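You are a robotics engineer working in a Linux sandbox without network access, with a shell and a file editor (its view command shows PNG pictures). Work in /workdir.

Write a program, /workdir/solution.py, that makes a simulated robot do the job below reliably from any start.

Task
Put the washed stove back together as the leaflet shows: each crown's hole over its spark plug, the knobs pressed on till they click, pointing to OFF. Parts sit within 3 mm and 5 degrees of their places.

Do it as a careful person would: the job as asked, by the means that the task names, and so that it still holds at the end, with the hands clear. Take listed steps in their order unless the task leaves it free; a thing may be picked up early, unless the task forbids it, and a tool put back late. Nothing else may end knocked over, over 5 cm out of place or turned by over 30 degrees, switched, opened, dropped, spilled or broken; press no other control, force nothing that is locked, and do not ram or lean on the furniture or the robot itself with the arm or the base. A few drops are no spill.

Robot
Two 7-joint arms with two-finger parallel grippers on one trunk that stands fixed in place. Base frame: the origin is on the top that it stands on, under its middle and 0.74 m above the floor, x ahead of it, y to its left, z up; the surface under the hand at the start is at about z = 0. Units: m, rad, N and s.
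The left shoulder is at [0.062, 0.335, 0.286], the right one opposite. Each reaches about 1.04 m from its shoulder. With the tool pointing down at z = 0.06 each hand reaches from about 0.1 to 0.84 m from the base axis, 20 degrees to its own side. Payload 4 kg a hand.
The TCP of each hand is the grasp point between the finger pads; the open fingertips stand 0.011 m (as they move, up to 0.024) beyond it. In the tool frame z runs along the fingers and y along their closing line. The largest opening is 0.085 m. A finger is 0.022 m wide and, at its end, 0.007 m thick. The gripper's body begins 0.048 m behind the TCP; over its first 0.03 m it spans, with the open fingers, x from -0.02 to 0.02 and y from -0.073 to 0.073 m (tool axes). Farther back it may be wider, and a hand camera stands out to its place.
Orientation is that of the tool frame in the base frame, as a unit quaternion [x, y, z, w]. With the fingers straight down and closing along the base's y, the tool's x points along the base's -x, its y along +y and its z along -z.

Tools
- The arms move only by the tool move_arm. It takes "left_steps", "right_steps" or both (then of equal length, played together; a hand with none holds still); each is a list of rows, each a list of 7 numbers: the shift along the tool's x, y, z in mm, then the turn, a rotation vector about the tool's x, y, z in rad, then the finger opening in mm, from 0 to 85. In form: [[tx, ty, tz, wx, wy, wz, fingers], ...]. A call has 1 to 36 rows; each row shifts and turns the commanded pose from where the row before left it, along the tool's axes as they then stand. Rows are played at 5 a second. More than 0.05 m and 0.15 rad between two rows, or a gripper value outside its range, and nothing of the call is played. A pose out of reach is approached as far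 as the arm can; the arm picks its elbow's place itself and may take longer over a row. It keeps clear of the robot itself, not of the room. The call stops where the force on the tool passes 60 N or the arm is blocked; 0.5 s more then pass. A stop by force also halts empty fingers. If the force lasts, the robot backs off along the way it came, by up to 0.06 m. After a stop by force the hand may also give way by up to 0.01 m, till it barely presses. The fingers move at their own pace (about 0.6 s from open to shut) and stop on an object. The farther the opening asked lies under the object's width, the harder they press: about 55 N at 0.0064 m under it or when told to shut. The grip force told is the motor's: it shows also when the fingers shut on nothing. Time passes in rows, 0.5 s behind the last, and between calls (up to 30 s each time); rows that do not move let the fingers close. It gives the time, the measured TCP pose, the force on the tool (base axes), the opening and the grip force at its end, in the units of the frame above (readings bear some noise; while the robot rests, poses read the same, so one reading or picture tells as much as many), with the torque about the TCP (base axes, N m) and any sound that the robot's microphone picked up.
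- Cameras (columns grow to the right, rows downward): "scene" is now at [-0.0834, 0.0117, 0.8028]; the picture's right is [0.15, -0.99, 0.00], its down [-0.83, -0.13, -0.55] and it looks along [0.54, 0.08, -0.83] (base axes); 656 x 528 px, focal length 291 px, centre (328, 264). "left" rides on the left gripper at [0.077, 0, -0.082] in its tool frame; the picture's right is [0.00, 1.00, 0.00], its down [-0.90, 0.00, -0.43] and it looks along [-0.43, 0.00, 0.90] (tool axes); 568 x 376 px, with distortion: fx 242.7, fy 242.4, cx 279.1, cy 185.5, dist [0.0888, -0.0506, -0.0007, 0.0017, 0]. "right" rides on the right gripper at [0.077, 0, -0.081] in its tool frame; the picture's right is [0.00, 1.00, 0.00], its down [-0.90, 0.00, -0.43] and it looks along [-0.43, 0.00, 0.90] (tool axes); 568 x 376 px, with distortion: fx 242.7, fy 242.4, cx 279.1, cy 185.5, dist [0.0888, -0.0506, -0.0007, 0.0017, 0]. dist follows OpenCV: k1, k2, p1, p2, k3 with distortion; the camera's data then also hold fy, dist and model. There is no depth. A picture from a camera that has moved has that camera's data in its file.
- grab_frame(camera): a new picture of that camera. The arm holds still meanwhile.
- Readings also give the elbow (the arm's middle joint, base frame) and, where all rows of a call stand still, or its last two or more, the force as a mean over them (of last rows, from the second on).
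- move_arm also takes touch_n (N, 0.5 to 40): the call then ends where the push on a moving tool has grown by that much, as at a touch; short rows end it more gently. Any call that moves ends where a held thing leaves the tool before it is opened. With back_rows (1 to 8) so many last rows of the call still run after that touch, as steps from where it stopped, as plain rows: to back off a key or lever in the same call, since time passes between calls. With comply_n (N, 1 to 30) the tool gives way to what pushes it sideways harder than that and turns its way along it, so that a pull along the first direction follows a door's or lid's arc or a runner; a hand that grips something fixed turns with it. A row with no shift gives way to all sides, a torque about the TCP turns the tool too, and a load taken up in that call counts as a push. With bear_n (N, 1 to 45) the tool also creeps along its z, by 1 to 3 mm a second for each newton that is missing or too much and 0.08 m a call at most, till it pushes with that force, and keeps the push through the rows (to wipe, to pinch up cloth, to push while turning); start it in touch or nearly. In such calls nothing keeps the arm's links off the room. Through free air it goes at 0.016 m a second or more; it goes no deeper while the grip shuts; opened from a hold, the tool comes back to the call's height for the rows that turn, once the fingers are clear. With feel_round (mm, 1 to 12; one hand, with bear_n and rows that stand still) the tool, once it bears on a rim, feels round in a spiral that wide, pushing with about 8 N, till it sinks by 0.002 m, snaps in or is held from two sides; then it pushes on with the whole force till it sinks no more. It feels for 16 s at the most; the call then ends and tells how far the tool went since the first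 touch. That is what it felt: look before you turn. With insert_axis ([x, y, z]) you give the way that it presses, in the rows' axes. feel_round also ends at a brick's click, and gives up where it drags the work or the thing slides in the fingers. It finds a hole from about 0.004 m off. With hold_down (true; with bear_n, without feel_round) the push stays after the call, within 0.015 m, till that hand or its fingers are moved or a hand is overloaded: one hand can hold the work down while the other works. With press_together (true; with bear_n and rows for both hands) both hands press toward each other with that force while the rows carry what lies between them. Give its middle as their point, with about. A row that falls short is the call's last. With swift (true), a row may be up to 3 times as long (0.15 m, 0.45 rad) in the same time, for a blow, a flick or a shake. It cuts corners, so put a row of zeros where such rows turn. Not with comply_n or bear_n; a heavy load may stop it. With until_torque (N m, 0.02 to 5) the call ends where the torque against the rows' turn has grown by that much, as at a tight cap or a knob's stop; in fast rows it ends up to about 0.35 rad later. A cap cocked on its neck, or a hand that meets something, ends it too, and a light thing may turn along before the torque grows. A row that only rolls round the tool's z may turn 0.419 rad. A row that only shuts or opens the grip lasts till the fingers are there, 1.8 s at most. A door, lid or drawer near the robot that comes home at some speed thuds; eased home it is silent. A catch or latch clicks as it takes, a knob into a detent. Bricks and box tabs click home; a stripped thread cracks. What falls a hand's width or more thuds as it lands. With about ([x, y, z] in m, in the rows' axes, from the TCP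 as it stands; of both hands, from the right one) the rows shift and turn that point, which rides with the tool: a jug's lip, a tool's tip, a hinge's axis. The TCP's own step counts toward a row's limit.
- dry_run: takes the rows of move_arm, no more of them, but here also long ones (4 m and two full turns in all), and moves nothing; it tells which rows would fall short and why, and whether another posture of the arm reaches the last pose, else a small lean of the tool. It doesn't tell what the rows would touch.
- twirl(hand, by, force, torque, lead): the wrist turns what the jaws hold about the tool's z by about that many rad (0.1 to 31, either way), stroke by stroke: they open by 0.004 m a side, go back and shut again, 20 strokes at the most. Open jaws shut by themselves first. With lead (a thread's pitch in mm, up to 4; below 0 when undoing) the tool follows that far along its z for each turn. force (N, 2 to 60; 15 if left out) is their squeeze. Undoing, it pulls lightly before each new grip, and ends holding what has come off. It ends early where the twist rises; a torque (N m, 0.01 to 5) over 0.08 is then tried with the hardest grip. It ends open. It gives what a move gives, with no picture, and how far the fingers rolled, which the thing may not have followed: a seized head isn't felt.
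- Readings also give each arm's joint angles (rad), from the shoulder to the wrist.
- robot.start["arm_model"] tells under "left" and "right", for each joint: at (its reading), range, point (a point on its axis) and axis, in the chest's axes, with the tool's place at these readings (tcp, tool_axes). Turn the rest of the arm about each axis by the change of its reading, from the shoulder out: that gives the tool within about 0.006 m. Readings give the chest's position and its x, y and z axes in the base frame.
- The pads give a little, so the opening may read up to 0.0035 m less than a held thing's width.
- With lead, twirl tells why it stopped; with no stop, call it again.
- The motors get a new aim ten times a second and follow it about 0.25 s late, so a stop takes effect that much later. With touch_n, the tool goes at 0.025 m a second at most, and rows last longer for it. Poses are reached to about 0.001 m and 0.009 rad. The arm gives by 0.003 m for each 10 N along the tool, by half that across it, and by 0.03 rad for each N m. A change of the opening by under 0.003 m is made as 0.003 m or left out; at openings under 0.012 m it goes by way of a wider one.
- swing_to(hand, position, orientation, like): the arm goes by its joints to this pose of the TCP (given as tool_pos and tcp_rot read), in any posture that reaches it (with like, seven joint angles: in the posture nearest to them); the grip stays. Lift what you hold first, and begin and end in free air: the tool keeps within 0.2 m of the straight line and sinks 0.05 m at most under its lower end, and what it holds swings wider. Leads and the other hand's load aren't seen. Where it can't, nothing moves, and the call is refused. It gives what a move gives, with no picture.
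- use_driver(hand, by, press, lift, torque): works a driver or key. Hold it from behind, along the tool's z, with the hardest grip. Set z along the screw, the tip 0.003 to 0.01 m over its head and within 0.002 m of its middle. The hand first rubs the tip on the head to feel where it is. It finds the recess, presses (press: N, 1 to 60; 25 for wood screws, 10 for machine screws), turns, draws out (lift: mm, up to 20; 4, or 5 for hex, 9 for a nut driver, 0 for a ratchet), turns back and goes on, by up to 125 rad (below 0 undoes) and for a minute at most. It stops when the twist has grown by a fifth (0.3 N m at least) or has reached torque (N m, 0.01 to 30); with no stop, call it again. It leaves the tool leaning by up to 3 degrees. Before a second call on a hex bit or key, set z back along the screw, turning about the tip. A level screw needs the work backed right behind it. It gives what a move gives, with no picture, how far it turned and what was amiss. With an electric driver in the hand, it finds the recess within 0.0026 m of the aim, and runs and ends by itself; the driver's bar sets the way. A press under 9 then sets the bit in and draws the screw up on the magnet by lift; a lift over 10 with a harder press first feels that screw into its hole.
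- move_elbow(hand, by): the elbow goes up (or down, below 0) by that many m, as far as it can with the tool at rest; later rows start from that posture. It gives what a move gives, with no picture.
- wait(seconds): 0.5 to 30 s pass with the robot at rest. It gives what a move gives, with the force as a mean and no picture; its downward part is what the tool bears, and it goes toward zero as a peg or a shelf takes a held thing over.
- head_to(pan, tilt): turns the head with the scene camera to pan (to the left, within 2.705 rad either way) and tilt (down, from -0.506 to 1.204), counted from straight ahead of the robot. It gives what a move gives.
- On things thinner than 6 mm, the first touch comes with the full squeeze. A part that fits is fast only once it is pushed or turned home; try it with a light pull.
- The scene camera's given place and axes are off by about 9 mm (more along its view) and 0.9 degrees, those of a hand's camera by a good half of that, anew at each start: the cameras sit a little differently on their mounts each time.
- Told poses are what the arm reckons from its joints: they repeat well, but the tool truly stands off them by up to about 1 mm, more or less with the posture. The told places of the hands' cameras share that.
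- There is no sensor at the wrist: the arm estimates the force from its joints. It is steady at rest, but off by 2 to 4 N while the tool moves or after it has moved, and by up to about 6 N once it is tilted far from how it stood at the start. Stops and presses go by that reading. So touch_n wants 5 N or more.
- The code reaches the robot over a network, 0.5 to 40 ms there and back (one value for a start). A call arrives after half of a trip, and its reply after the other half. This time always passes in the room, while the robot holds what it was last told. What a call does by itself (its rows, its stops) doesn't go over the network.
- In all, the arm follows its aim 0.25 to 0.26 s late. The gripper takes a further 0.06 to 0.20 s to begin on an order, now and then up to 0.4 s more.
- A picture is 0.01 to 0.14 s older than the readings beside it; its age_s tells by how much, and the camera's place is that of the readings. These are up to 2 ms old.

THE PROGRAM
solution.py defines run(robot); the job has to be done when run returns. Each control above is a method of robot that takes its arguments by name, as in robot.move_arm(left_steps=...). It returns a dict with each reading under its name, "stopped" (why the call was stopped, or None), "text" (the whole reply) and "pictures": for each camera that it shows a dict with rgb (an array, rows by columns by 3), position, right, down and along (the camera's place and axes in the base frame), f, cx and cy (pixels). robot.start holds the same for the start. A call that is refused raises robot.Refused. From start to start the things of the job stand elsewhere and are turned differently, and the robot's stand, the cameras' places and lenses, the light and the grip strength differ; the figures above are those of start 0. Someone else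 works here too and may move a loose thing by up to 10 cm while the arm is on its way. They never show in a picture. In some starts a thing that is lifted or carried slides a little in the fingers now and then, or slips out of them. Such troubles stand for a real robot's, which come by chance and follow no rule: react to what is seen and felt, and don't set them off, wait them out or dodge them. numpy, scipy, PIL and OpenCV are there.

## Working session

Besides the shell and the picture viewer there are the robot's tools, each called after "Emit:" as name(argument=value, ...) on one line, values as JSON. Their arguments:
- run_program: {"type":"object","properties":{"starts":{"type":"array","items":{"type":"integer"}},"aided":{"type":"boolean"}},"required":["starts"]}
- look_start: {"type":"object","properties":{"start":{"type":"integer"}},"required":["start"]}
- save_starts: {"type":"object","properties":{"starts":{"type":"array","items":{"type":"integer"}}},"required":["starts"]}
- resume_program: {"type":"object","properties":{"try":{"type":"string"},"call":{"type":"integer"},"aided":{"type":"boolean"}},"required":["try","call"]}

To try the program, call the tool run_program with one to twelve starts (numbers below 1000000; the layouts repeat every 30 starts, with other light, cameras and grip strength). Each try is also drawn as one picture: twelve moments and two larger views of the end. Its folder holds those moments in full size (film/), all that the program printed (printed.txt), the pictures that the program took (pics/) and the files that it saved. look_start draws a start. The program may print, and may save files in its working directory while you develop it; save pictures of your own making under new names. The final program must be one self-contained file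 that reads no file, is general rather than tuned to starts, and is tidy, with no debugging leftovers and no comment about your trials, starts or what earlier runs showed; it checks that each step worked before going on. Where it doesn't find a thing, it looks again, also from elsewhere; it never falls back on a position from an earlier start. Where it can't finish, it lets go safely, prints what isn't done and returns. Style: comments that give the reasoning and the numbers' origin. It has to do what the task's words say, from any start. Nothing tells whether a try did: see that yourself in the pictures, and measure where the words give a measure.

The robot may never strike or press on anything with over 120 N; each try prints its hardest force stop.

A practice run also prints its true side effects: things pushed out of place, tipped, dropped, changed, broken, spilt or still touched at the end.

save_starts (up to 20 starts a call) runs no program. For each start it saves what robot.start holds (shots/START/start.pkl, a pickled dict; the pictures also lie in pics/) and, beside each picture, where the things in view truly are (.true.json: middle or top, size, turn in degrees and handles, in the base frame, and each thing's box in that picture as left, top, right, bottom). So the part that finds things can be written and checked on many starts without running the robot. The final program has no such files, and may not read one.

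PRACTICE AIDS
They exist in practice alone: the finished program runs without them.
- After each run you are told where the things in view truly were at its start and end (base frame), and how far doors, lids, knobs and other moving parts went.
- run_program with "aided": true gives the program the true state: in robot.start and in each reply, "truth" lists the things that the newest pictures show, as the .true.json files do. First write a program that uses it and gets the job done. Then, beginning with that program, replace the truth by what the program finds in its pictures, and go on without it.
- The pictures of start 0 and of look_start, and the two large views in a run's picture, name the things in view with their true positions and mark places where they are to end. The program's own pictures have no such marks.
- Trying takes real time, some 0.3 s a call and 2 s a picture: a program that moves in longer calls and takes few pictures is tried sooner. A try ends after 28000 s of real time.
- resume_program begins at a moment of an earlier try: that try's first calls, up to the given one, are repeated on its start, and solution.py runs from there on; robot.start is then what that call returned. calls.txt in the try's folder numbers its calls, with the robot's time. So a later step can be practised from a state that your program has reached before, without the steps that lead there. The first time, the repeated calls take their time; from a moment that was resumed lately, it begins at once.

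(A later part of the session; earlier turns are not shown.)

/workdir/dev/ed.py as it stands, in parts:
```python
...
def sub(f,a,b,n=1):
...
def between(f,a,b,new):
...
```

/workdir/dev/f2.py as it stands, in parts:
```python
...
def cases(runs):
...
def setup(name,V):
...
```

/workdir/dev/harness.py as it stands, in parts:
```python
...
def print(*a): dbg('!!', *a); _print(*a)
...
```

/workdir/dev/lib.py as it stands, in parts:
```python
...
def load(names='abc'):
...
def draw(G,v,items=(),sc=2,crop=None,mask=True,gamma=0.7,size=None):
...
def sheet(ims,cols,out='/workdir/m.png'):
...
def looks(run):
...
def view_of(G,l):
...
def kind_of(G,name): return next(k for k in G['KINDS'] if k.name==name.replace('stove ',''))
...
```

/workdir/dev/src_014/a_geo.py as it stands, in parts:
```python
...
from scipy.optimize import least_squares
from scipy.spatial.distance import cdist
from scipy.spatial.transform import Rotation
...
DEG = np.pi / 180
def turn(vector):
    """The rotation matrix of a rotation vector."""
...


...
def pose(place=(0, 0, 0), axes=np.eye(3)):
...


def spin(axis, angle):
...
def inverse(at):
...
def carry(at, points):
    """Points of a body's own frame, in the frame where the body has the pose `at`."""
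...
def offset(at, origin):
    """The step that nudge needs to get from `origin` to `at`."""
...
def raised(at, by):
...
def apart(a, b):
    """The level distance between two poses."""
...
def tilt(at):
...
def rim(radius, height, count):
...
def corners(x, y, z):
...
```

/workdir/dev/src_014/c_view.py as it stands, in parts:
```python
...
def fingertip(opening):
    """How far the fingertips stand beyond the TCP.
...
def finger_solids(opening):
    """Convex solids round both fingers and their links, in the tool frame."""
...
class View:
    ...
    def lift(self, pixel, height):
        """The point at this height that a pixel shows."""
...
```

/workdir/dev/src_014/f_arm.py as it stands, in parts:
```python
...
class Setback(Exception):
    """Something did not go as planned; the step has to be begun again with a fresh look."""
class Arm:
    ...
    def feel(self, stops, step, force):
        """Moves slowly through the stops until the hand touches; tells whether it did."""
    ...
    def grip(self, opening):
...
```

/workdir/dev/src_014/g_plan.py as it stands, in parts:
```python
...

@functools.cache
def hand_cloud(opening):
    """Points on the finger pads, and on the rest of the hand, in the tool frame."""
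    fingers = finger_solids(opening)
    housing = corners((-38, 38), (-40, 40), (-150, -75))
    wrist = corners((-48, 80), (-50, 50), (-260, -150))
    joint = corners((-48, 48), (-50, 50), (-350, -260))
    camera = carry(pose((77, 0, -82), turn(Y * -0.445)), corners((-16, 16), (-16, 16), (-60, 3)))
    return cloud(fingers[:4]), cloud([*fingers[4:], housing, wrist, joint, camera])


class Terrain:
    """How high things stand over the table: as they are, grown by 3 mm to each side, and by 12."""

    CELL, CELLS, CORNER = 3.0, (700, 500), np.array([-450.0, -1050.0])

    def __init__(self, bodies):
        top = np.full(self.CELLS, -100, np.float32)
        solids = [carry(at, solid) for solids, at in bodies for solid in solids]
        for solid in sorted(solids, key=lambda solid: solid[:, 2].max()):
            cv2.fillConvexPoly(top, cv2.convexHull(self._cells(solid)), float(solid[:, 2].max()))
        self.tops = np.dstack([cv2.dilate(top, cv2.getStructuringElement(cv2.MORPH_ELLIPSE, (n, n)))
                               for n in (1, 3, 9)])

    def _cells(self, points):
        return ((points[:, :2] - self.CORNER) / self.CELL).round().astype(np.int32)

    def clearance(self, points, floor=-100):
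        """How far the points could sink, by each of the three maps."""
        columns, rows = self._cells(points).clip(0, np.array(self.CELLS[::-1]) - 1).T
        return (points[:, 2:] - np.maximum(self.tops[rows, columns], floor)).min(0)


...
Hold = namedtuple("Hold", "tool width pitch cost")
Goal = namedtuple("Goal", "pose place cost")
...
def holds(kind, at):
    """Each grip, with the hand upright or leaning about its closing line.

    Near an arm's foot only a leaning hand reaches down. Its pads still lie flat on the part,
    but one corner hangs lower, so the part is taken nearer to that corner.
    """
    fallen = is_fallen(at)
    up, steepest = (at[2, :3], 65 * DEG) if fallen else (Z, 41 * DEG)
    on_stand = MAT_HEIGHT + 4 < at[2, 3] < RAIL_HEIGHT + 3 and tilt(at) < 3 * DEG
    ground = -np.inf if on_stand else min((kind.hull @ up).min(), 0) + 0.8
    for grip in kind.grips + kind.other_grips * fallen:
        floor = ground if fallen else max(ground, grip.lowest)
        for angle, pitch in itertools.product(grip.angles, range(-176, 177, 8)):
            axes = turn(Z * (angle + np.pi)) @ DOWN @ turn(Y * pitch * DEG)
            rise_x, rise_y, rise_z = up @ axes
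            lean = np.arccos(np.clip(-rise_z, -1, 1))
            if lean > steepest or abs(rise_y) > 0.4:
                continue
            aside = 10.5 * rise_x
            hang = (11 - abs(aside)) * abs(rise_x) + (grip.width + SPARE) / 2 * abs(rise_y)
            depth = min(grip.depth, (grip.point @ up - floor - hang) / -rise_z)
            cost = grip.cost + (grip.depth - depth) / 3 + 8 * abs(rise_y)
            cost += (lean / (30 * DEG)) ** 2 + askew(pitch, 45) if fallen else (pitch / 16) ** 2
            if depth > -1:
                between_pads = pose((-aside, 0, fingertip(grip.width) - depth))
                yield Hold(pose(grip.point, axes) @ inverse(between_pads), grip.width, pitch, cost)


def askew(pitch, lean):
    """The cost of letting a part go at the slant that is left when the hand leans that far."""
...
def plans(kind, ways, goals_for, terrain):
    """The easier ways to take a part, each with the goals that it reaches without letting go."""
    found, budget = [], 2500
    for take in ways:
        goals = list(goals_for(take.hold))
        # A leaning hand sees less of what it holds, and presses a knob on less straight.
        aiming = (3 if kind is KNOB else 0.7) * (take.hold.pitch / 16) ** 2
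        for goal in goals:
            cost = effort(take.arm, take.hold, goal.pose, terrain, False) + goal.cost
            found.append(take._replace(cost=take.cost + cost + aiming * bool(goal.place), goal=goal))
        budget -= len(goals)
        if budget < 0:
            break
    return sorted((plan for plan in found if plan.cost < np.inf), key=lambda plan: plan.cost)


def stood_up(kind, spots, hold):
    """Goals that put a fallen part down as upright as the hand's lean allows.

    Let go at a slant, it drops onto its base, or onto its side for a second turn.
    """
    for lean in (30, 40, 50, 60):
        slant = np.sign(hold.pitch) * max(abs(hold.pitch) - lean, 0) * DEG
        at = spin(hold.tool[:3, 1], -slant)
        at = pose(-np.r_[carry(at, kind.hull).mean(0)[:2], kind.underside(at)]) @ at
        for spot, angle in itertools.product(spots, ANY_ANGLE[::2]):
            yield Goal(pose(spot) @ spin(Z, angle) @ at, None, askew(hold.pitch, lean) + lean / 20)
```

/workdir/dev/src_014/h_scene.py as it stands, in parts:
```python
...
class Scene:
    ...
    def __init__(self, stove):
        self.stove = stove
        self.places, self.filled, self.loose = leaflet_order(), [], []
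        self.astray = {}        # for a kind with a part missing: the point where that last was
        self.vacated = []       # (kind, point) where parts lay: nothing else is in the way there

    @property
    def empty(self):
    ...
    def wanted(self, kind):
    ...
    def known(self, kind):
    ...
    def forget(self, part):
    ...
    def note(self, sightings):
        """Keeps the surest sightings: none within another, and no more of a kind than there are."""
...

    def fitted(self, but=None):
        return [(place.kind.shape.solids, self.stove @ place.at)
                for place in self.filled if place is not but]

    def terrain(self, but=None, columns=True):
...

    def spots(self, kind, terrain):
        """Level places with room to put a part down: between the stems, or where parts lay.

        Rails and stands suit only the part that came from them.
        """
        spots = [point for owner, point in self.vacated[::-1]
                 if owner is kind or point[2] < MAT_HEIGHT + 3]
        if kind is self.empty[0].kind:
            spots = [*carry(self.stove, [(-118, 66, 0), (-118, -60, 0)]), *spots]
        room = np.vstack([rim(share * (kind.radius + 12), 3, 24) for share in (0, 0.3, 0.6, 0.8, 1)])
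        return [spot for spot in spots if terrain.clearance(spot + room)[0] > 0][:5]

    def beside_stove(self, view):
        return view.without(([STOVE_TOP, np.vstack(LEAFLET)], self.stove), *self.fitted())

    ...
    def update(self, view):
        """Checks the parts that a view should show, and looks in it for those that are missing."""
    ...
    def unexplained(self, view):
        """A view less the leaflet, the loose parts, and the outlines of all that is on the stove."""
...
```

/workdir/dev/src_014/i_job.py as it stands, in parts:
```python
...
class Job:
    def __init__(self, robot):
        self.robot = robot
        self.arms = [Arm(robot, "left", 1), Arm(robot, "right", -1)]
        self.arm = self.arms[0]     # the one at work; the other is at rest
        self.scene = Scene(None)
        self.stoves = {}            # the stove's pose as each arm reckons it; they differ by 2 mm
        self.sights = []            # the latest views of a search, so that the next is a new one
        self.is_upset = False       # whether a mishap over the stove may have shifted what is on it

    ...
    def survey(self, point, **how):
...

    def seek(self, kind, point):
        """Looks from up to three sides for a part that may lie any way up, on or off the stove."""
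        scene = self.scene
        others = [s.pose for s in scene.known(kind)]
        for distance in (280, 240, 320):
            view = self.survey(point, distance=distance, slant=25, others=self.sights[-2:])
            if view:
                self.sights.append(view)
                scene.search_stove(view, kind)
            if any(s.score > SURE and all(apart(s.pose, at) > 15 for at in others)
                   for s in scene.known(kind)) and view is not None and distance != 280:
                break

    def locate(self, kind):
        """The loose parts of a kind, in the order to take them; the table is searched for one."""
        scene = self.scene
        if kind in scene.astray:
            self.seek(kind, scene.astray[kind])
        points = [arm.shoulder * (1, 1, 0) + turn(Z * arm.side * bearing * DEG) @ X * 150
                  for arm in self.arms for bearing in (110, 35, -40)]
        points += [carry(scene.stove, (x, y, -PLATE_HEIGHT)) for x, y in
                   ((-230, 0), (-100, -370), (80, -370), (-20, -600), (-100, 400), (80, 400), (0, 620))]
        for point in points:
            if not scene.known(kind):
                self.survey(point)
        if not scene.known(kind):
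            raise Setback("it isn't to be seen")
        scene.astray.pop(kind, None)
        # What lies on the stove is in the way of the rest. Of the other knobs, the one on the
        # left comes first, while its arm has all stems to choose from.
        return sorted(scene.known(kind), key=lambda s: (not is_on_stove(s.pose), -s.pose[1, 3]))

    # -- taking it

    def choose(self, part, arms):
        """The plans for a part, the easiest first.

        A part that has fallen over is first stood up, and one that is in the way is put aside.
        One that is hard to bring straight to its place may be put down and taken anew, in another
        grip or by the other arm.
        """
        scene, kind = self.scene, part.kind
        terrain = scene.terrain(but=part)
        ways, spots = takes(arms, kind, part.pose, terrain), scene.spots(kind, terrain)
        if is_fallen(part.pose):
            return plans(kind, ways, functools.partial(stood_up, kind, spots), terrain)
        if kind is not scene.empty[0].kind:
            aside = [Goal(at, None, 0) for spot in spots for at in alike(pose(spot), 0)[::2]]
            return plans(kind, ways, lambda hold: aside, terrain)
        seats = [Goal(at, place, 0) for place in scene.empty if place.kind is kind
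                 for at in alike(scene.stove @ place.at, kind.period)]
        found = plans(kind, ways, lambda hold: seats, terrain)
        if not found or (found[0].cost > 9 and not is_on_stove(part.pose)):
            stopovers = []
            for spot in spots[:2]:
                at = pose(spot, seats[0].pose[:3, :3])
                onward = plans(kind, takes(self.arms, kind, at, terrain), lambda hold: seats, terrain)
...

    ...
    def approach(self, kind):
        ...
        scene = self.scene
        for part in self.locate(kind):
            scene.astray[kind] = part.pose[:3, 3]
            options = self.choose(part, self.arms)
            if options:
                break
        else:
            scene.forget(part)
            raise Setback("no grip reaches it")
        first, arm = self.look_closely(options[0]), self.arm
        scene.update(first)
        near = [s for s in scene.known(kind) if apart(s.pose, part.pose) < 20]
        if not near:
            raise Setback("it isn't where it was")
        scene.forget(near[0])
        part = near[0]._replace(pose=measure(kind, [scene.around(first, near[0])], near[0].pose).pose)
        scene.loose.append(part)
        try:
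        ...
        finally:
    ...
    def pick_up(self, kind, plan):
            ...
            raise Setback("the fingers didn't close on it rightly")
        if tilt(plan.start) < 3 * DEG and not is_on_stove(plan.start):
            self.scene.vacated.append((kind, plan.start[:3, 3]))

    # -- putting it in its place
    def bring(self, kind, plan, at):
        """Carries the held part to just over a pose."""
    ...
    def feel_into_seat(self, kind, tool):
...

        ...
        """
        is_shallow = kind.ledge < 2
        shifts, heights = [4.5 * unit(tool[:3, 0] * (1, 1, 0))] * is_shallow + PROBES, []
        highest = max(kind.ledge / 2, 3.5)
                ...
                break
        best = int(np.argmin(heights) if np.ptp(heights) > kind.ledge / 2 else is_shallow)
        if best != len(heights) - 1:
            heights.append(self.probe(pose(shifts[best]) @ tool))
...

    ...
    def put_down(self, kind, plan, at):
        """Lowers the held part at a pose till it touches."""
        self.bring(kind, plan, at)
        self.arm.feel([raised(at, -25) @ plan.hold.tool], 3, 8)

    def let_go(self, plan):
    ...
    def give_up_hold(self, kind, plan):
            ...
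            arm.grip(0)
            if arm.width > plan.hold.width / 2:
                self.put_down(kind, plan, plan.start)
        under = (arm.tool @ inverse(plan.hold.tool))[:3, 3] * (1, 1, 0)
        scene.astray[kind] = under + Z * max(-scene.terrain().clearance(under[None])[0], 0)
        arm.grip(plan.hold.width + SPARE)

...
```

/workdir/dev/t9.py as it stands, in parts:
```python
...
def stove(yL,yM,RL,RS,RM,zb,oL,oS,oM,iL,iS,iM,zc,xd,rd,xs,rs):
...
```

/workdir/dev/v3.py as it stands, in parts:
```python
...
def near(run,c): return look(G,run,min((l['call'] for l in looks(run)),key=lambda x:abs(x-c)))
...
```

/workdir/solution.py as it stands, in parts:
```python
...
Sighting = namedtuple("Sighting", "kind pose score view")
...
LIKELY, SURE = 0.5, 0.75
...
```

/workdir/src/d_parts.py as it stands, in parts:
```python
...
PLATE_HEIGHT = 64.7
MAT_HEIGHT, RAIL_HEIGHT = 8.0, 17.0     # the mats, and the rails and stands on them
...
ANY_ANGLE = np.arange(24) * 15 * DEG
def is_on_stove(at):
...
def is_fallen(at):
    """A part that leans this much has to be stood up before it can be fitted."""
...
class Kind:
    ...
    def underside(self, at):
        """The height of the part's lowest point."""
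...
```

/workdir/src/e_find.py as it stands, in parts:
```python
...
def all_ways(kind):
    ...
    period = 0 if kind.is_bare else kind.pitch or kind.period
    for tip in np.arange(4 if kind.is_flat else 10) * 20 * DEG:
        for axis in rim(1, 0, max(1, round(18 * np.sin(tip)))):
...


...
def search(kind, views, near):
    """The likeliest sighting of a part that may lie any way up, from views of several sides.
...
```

```bash
cd /workdir/dev; cat > /tmp/v1.py <<'EOF'
import sys; sys.path.insert(0,'/workdir/dev')
from lib import *
G=load('abcdefgh'); ims=[]
for run in ('014_start12','014_start0'):
    for l in looks(run):
        if l['kind']=='centre cap' and any(s in l['stack'][:2] for s in('approach','look_closely')):
            t=[t for t in l['truth'] if 'centre cap' in t['name']]
            if not t: continue
            v=view_of(G,l); v.name+=' t%d'%t[0]['tilt']; ims.append(draw(G,v,[],crop=(np.array(t[0]['centre'])*1000,26),size=240,gamma=.45,mask=False))
print(len(ims)); sheet(ims[:8],4)
EOF
python3 /tmp/v1.py
```

```text
0Traceback (most recent call last):
  File "/tmp/v1.py", line 10, in <module>
    print(len(ims)); sheet(ims[:8],4)
                     ~~~~~^^^^^^^^^^^
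  File "/workdir/dev/lib.py", line 34, in sheet
    h=max(i.shape[0] for i in ims);w=max(i.shape[1] for i in ims)
ValueError: max() iterable argument is empty
```

View /workdir/m.png

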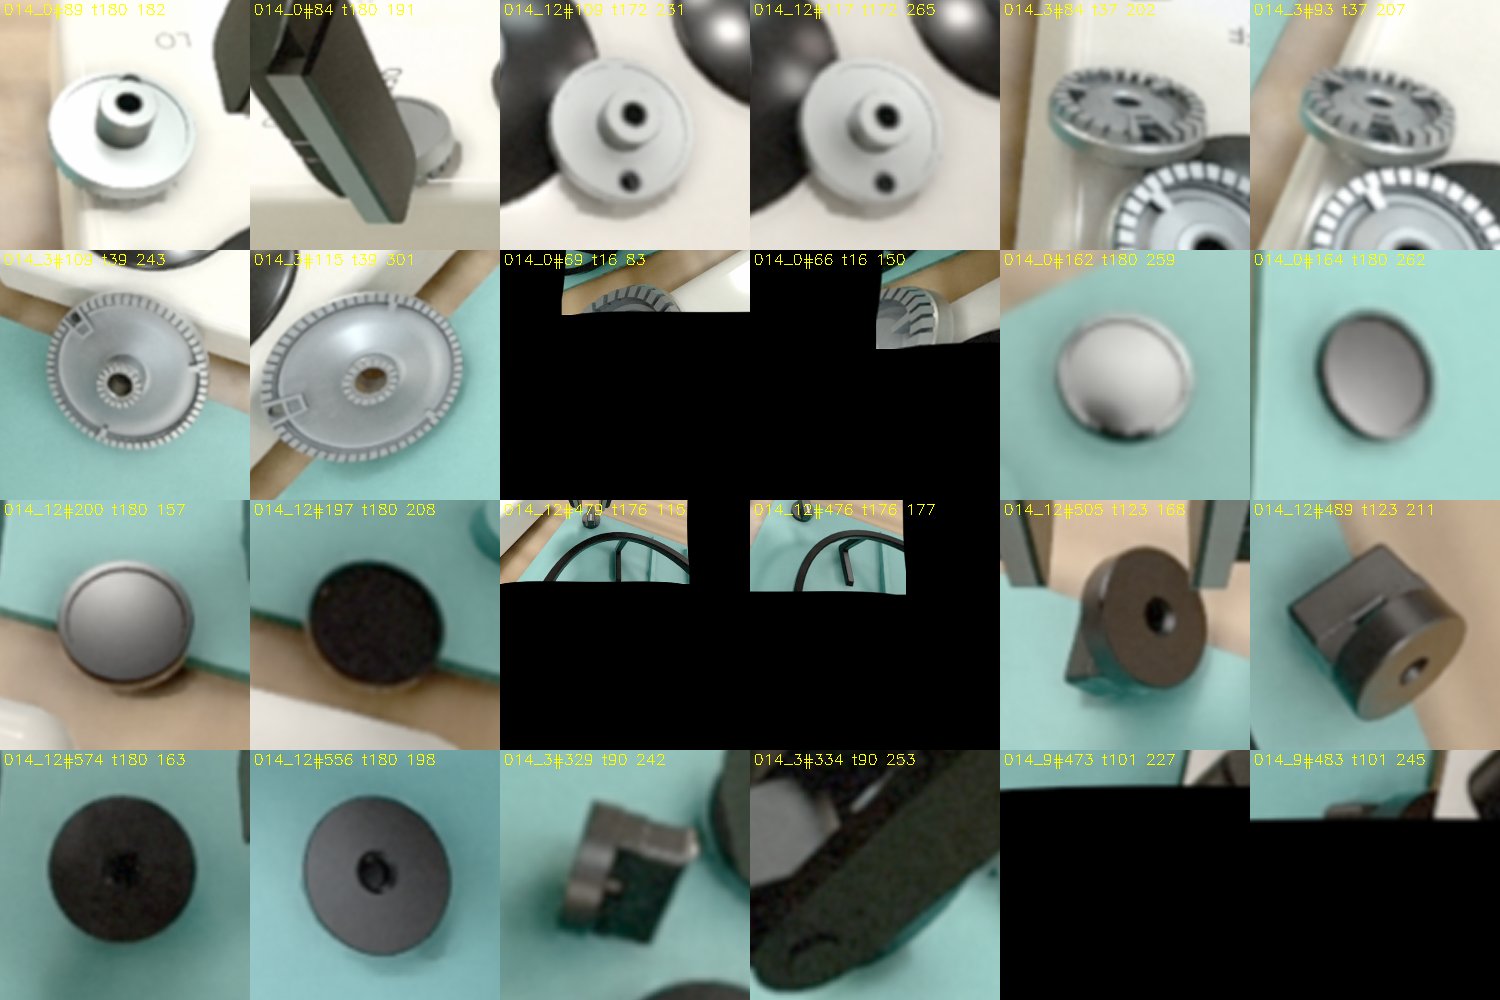

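```bash
cd /workdir; cat > /tmp/e2.py <<'EOF'
import sys; sys.path.insert(0,'/workdir/dev')
from ed import *
sub('a_geo.py','from scipy.spatial.distance','from scipy.spatial import ConvexHull\nfrom scipy.spatial.distance')
sub('g_plan.py','''class Terrain:''','''@functools.cache
def hand_walls(opening):
    """The faces of each solid of the fingers and the palm, as rows of normal and offset."""
    palm = corners((-20, 20), (-40, 40), (-75, -48))
    return [ConvexHull(solid).equations.T for solid in (*finger_solids(opening), palm)]


def is_in_the_way(kind, hold):
    """Whether the hand would meet the part elsewhere than with its pads, open or nearly shut."""
    points = carry(inverse(hold.tool), kind.whole.points)
    return any((points @ walls[:3] + walls[3]).max(1).min() < 0
               for spare in (2, SPARE) for walls in hand_walls(round(hold.width + spare)))


class Terrain:''')
sub('g_plan.py','''            if depth > -1:
                between_pads = pose((-aside, 0, fingertip(grip.width) - depth))
                yield Hold(pose(grip.point, axes) @ inverse(between_pads), grip.width, pitch, cost)
''','''            between_pads = pose((-aside, 0, fingertip(grip.width) - depth))
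            hold = Hold(pose(grip.point, axes) @ inverse(between_pads), grip.width, pitch, cost)
            if depth > -1 and not (fallen and is_in_the_way(kind, hold)):
                yield hold
''')
sub('g_plan.py','''            found.append(take._replace(cost=take.cost + cost + aiming * bool(goal.place), goal=goal))
        budget -= len(goals)
        if budget < 0:
            break
    return sorted((plan for plan in found if plan.cost < np.inf), key=lambda plan: plan.cost)
''','''            cost += take.cost + aiming * bool(goal.place)
            found += [take._replace(cost=cost, goal=goal)] if cost < np.inf else []
        budget -= len(goals)
        if budget < (0 if found else -25000):
            break
    return sorted(found, key=lambda plan: plan.cost)
''')
sub('g_plan.py','for lean in (30, 40, 50, 60):','for lean in range(30, min(abs(hold.pitch) + 10, 81), 10) or [30]:')
sub('h_scene.py','''        self.astray = {}        # for a kind with a part missing: the point where that last was
''','''        self.astray = {}        # for a kind with a part missing: the point where that last was
        self.overturned = set()     # the flat kinds that touch has shown to lie upside down
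''')
sub('h_scene.py','''    def fitted(self, but=None):
        return [(place.kind.shape.solids, self.stove @ place.at)
                for place in self.filled if place is not but]
''','''    def turn_over(self, kind):
        """Takes note that a flat part, which looks the same both ways, lies upside down."""
        flip = pose(Z * np.ptp(kind.hull[:, 2]) + Z * 2) @ spin(X, np.pi)
        self.loose = [s._replace(pose=s.pose @ flip) if s.kind is kind else s for s in self.loose]

    def fitted(self):
        return [(place.kind.shape.solids, self.stove @ place.at) for place in self.filled]
''')
sub('i_job.py','''        self.is_upset = False       #''','''        self.losses = []            # (kind, point) of every search for a part that went astray
        self.dropped = set()        # the kinds that have fallen, and so may have turned over
        self.is_upset = False       #''')
between('i_job.py','    def seek(self','    # -- taking it','''    def seek(self, kind, point):
        """Looks from up to three sides for a part that may lie any way up, on or off the stove."""
        scene, views, best = self.scene, [], None
        others = [s.pose for s in scene.known(kind)]
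        for distance in (280, 240, 320):
            view = self.survey(point, distance=distance, others=self.sights[-2:])
            views += [view] if view else []
            self.sights += views[-1:]
            # A survey takes all parts to be upright, so what it adds here is judged anew.
            scene.loose = [s for s in scene.loose
                           if s.kind is not kind or any(apart(s.pose, at) < 15 for at in others)]
            if len(views) > 1:
                best = search(kind, [scene.unexplained(view) for view in views], point)[0]
                if best.score > SURE:
                    break
        if best and best.score > LIKELY + 0.05:
            scene.note([best, *scene.loose])

    def locate(self, kind):
        """The loose parts of a kind, in the order to take them.

        One that went astray is sought where it last was. If none is known then, the whole table
        is searched: first for an upright part, then for one that lies any way up.
        """
        scene = self.scene
        if kind in scene.astray and len(scene.known(kind)) < scene.wanted(kind):
            self.losses.append((kind, scene.astray[kind]))
            self.seek(kind, scene.astray[kind])
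        points = [arm.shoulder * (1, 1, 0) + turn(Z * arm.side * bearing * DEG) @ X * 150
                  for arm in self.arms for bearing in (110, 35, -40)]
        points += [carry(scene.stove, (x, y, -PLATE_HEIGHT)) for x, y in
                   ((-230, 0), (-100, -370), (80, -370), (-20, -600), (-100, 400), (80, 400), (0, 620))]
        for point in points:
            if not scene.known(kind):
                self.survey(point)
        for point in [point for lost, point in self.losses if lost is kind][:-4:-1] + points[::-1]:
            if not scene.known(kind):
                self.seek(kind, point)
        if not scene.known(kind):
            raise Setback("it isn't to be seen")
        if kind in scene.overturned:
            scene.overturned.remove(kind)
            scene.turn_over(kind)
        # What lies on the stove is in the way of the rest. Of the other knobs, the one on the
        # left comes first, while its arm has all stems to choose from.
        return sorted(scene.known(kind), key=lambda s: (not is_on_stove(s.pose), -s.pose[1, 3]))

''')
sub('i_job.py','''            scene.astray[kind] = part.pose[:3, 3]
            options = self.choose(part, self.arms)
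''','''            options = self.choose(part, self.arms)
''')
sub('i_job.py','''            scene.forget(part)
            raise Setback("no grip reaches it")
        first, arm''','''            scene.forget(part)
            scene.astray[kind] = part.pose[:3, 3]
            raise Setback("no grip reaches it")
        scene.astray.setdefault(kind, part.pose[:3, 3])
        first, arm''')
sub('i_job.py','''        scene.forget(near[0])
''','''        scene.forget(near[0])
        scene.astray[kind] = near[0].pose[:3, 3]
''')
sub('i_job.py','''        best = int(np.argmin(heights) if np.ptp(heights) > kind.ledge / 2 else is_shallow)
''','''        has_sunk = np.ptp(heights) > kind.ledge / 2
        if kind.is_flat and kind in self.dropped and not has_sunk:
            self.scene.overturned.add(kind)
            raise Setback("it has no recess underneath, so it must be upside down")
        best = int(np.argmin(heights)) if has_sunk else int(kind.is_flat)
''')
sub('i_job.py','''        is_shallow = kind.ledge < 2
''','')
sub('i_job.py','is_shallow','kind.is_flat',0)
sub('i_job.py','''            if arm.width > plan.hold.width / 2:
                self.put_down(kind, plan, plan.start)
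''','''            if arm.width > plan.hold.width / 2:
                self.put_down(kind, plan, plan.start)
            else:
                self.dropped.add(kind)
''')
EOF
python3 /tmp/e2.py; dev/build.sh 0
cat > dev/p2.py <<'EOF'
"""Offline: plans for the parts as they lay after each drop."""
from f2 import *
import os
G2=load('abcdefghi'); G.update(G2); 
import f2
class R:
    def __init__(s,run): s.start=pickle.load(open(f'/workdir/runs/{run}/rec.pkl','rb'))[0][2]
cache=pickle.load(open('/workdir/dev/falls.pkl','rb')) if os.path.exists('/workdir/dev/falls.pkl') else {}
sel=sys.argv[2] if len(sys.argv)>2 else '.'
for run,n,name,V in cases(sys.argv[1].split(',')):
    if not re.search(sel,f'{run} {n} {name}'): continue
    k,sc,views,t=setup(name,V)
    if (run,n) not in cache:
        cache[run,n]=G['search'](k,[sc.unexplained(v) for v in views],views[0].lift(views[0].centre,30))[0].pose; pickle.dump(cache,open('/workdir/dev/falls.pkl','wb'))
    job=G['Job'](R(run)); job.scene=sc; at=cache[run,n]
    part=G['Sighting'](k,at,.9,None); sc.loose.append(part)
    if k.is_flat and t['tilt']>90: sc.turn_over(k); part=sc.known(k)[0]; at=part.pose
    first=looks(run)[0]['truth']; seen={}
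    for l in looks(run):
        if l['call']<n:
            for nm,p,s in l['loose'] or []:
                if p[2,3]<30 and tilt(p)<.05 and all(np.hypot(*(p[:2,3]-o.pose[:2,3]))>25 for o in sc.loose): seen[nm,round(p[0,3]/30),round(p[1,3]/30)]=(kind_of(G,nm),p[:3,3])
    sc.vacated=list(seen.values())
    t0=time.time(); P=job.choose(part,job.arms); dt=time.time()-t0
    d=lambda p:f"c{p.cost:.1f} {p.arm.name} w{p.hold.width} pitch{p.hold.pitch} lean {tilt(p.start@p.hold.tool@pose(axes=G['DOWN']))/DEG:.0f}->{tilt(p.goal.pose@p.hold.tool@pose(axes=G['DOWN']))/DEG:.0f} slant {tilt(p.goal.pose)/DEG:.0f} at {p.goal.pose[:3,3].round()}"
    print(run[4:],n,name,at[:3,3].round(),f't{tilt(at)/DEG:.0f}',len(P),P and d(P[0]),f'{dt:.0f}s',flush=True)
EOF
cd dev; OMP_NUM_THREADS=1 python3 p2.py 014_start0,014_start3,014_start9,014_start12
```

```text
2038 solution.py
start0 47 medium crown [415. -90.  70.] t21 318 c0.4 right w55.0 pitch0 lean 21->0 slant 0 at [399. -40.  73.] 0s
start0 74 small crown [318. -97.  87.] t179 207 c40.6 right w47.2 pitch120 lean 60->60 slant 60 at [ 343. -185.   24.] 1s
start0 102 large crown [374. 348.   8.] t3 1443 c0.0 left w26.5 pitch0 lean 3->0 slant 0 at [335. 413.  12.] 1s
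start0 130 ring [397. 228.  97.] t3 334 c0.9 left w21.1 pitch0 lean 3->0 slant 0 at [288. 547.  16.] 0s
start0 159 centre cap [465. 373.  15.] t177 183 c45.9 left w33.2 pitch-120 lean 57->40 slant 80 at [513. 381.  31.] 1s
start0 207 medium trivet [ 452. -265.   13.] t5 584 c0.8 right w6.9 pitch0 lean 5->0 slant 0 at [ 464. -351.    6.] 0s
start0 408 large trivet [437. 283.  55.] t50 786 c2.8 left w6.9 pitch32 lean 19->30 slant 2 at [ 464. -351.    8.] 1s
start0 474 knob [281.  69.  74.] t25 1221 c1.7 left w36 pitch24 lean 2->24 slant 0 at [ 333. -296.    7.] 1s
start3 47 medium crown [413. -74.  71.] t4 297 c0.3 right w55.0 pitch0 lean 4->0 slant 0 at [410. -36.  72.] 0s
start3 77 small crown [383. -94.  70.] t37 445 c2.6 right w47.2 pitch-32 lean 7->30 slant 2 at [ 347. -178.    9.] 1s
start3 104 large crown [370. 325.  31.] t39 1089 c3.1 left w26.5 pitch-32 lean 8->30 slant 2 at [346. 386.  14.] 1s
start3 183 medium trivet [423. -61.  68.] t3 0 [] 0s
start3 215 small trivet [ 474. -158.    7.] t0 1237 c0.0 right w6.9 pitch0 lean 0->0 slant 0 at [ 347. -178.    9.] 1s
start3 245 large trivet [447. 442.   7.] t0 0 [] 0s
start3 285 knob [288.  11.  66.] t1 844 c0.0 right w12.5 pitch0 lean 1->0 slant 0 at [ 347. -178.    9.] 1s
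start3 324 knob [ 321. -224.   25.] t90 153 c12.4 left w36 pitch-72 lean 19->40 slant 32 at [450. 443.  17.] 1s
start9 47 medium crown [399. -78.  70.] t9 340 c0.3 right w55.0 pitch0 lean 9->0 slant 0 at [397. -47.  72.] 0s
start9 103 small crown [443.   7.  90.] t172 213 c43.2 right w47.2 pitch-112 lean 63->40 slant 72 at [ 375. -199.   30.] 1s
start9 152 large crown [365. 336.  14.] t18 1771 c0.0 left w26.5 pitch0 lean 18->0 slant 0 at [331. 387.  11.] 1s
start9 180 ring [402. 226.  97.] t3 584 c1.1 left w21.1 pitch0 lean 3->0 slant 0 at [331. 387.  11.] 1s
start9 209 centre cap [479. 315.   6.] t19 43 c16.0 left w33.2 pitch-32 lean 13->32 slant 0 at [331. 387.  11.] 0s
start9 233 medium trivet [ 476. -299.   11.] t4 863 c0.1 right w6.9 pitch0 lean 4->0 slant 0 at [ 367. -192.   11.] 0s
start9 316 small trivet [442.  -9.  79.] t5 1263 c0.0 left w6.9 pitch0 lean 5->0 slant 0 at [ 367. -192.   11.] 1s
start9 346 large trivet [360. 351.  69.] t176 0 [] 0s
start9 425 knob [245. 365.   8.] t1 213 c1.5 left w12.5 pitch-16 lean 16->16 slant 0 at [331. 387.  11.] 0s
start9 459 knob [ 392. -137.   17.] t100 412 c9.6 right w36 pitch-56 lean 44->40 slant 16 at [ 289. -388.   11.] 1s
start12 47 medium crown [403. -15.  71.] t7 325 c0.2 right w55.0 pitch0 lean 7->0 slant 0 at [406.  16.  73.] 0s
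start12 103 small crown [442.  68.  89.] t171 358 c40.0 right w47.2 pitch-112 lean 61->40 slant 72 at [ 368. -234.   30.] 1s
start12 131 large crown [370. 411.   8.] t1 1965 c0.0 left w26.5 pitch0 lean 1->0 slant 0 at [341. 455.   9.] 1s
start12 159 ring [409. 281.  96.] t2 735 c3.3 left w21.1 pitch0 lean 2->0 slant 0 at [341. 455.   9.] 1s
start12 190 centre cap [489. 396.  15.] t177 242 c46.5 left w33.2 pitch-120 lean 62->40 slant 80 at [373. 412.  26.] 1s
start12 233 medium trivet [ 468. -374.    4.] t5 672 c0.2 right w6.9 pitch0 lean 5->0 slant 0 at [ 365. -224.   11.] 0s
start12 248 medium trivet [ 456. -352.    6.] t7 677 c0.2 right w6.9 pitch0 lean 7->0 slant 0 at [ 365. -224.   11.] 0s
start12 319 small trivet [451.  35.  96.] t40 1039 c5.6 right w6.9 pitch40 lean 22->40 slant 0 at [341. 455.   9.] 1s
start12 402 large trivet [348. 525.  69.] t176 491 c34.2 left w6.9 pitch112 lean 65->50 slant 62 at [ 369. -211.   76.] 1s
start12 484 knob [226. 521.  27.] t124 317 c12.7 right w36 pitch-64 lean 60->40 slant 24 at [ 368. -223.   18.] 1s
start12 516 knob [299.   1.  66.] t1 1255 c0.0 left w12.5 pitch0 lean 1->0 slant 0 at [ 365. -138.    7.] 1s
start12 551 knob [ 387. -276.   34.] t179 322 c44.4 left w36 pitch-120 lean 59->40 slant 80 at [374. 415.  28.] 1s
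```

```bash
cd /workdir; cat > /tmp/e3.py <<'EOF'
import sys; sys.path.insert(0,'/workdir/dev')
from ed import *
between('g_plan.py','def stood_up(',None,'''def stood_up(kind, spots, hold):
    """Goals that put a fallen part down as upright as the hand's lean allows.

    Let go at a slant, it drops onto its base, or onto its side for a second turn. The camera then
    hangs under the hand, so for a steep slant it may pay to let go a little over the ground.
    """
    for lean in range(30, int(np.clip(abs(hold.pitch) + 10, 31, 81)), 10):
        slant = max(abs(hold.pitch) - lean, 0)
        at = spin(hold.tool[:3, 1], -np.sign(hold.pitch) * slant * DEG)
        at = pose(-np.r_[carry(at, kind.hull).mean(0)[:2], kind.underside(at)]) @ at
        for spot, angle, gap in itertools.product(spots, ANY_ANGLE[::2], (0, 18)[:1 + (slant > 45)]):
            cost = askew(hold.pitch, lean) + lean / 20 + gap / 6
            yield Goal(pose(spot + Z * gap) @ spin(Z, angle) @ at, None, cost)


''')
between('h_scene.py','    def spots(','    def beside_stove','''    def spots(self, part, terrain):
        """Places with room to put a part down: between the stems, or where it or others lay.

        Nothing is known of the rest of the table. Rails and stands suit only the part that came
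        from them, and level places come first.
        """
        kind, spots = part.kind, []
        if kind is self.empty[0].kind:
            spots += list(carry(self.stove, [(-118, 66, 0), (-118, -60, 0)]))
        for old in sorted([*self.vacated[::-1], part], key=lambda old: tilt(old.pose) > 3 * DEG):
            height = max(old.kind.underside(old.pose), 0)
            if height < (RAIL_HEIGHT if old.kind is kind else MAT_HEIGHT) + 3:
                spots.append(np.r_[carry(old.pose, old.kind.hull).mean(0)[:2], height])
        room = np.vstack([rim(share * (kind.radius + 12), 3, 24) for share in (0, 0.3, 0.6, 0.8, 1)])
        return [spot for spot in spots if terrain.clearance(spot + room)[0] > 0][:5]

''')
sub('h_scene.py','# (kind, point) where parts lay: nothing else is in the way there','# sightings of parts that have been taken away since')
sub('i_job.py','scene.spots(kind, terrain)','scene.spots(part, terrain)')
sub('i_job.py','''        if tilt(plan.start) < 3 * DEG and not is_on_stove(plan.start):
            self.scene.vacated.append((kind, plan.start[:3, 3]))
''','''        self.scene.vacated.append(Sighting(kind, plan.start, 1, None))
''')
sub('i_job.py','''        """Lowers the held part at a pose till it touches."""
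        self.bring(kind, plan, at)
        self.arm.feel([raised(at, -25) @ plan.hold.tool], 3, 8)
''','''        """Lowers the held part at a pose till it touches; at a slant, no farther than planned."""
        self.bring(kind, plan, at)
        self.arm.feel([raised(at, 0 if is_fallen(at) else -25) @ plan.hold.tool], 3, 8)
''')
EOF
python3 /tmp/e3.py; dev/build.sh 0
sed -i "s/sc.vacated=list(seen.values())/sc.vacated=[G['Sighting'](a,pose(b),1,None) for a,b in seen.values()]/" dev/p2.py
cd dev; OMP_NUM_THREADS=1 python3 p2.py 014_start0,014_start3,014_start9,014_start12 ' (74|159|183|245|103|346|190|402|551) '
```

```text
2043 solution.py
start0 74 small crown [318. -97.  87.] t179 312 c40.6 right w47.2 pitch120 lean 60->60 slant 60 at [ 343. -185.   24.] 1s
start0 159 centre cap [465. 373.  15.] t177 307 c43.6 left w33.2 pitch-120 lean 57->50 slant 70 at [513. 381.  31.] 1s
start3 183 medium trivet [423. -61.  68.] t3 0 [] 0s
start3 245 large trivet [447. 442.   7.] t0 546 c0.1 left w6.9 pitch0 lean 0->0 slant 0 at [447. 442.   7.] 0s
start9 103 small crown [443.   7.  90.] t172 342 c40.6 right w47.2 pitch-112 lean 63->50 slant 62 at [ 374. -199.   45.] 1s
start9 346 large trivet [360. 351.  69.] t176 0 [] 0s
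start12 103 small crown [442.  68.  89.] t171 464 c39.3 right w47.2 pitch-112 lean 61->50 slant 62 at [ 368. -234.   45.] 2s
start12 159 ring [409. 281.  96.] t2 735 c3.3 left w21.1 pitch0 lean 2->0 slant 0 at [341. 455.   9.] 1s
start12 190 centre cap [489. 396.  15.] t177 368 c45.4 left w33.2 pitch-120 lean 62->50 slant 70 at [373. 412.  43.] 1s
start12 402 large trivet [348. 525.  69.] t176 766 c29.6 left w6.9 pitch112 lean 65->70 slant 42 at [338. 529.  55.] 1s
start12 551 knob [ 387. -276.   34.] t179 454 c43.3 left w36 pitch-120 lean 59->50 slant 70 at [374. 415.  45.] 1s
```

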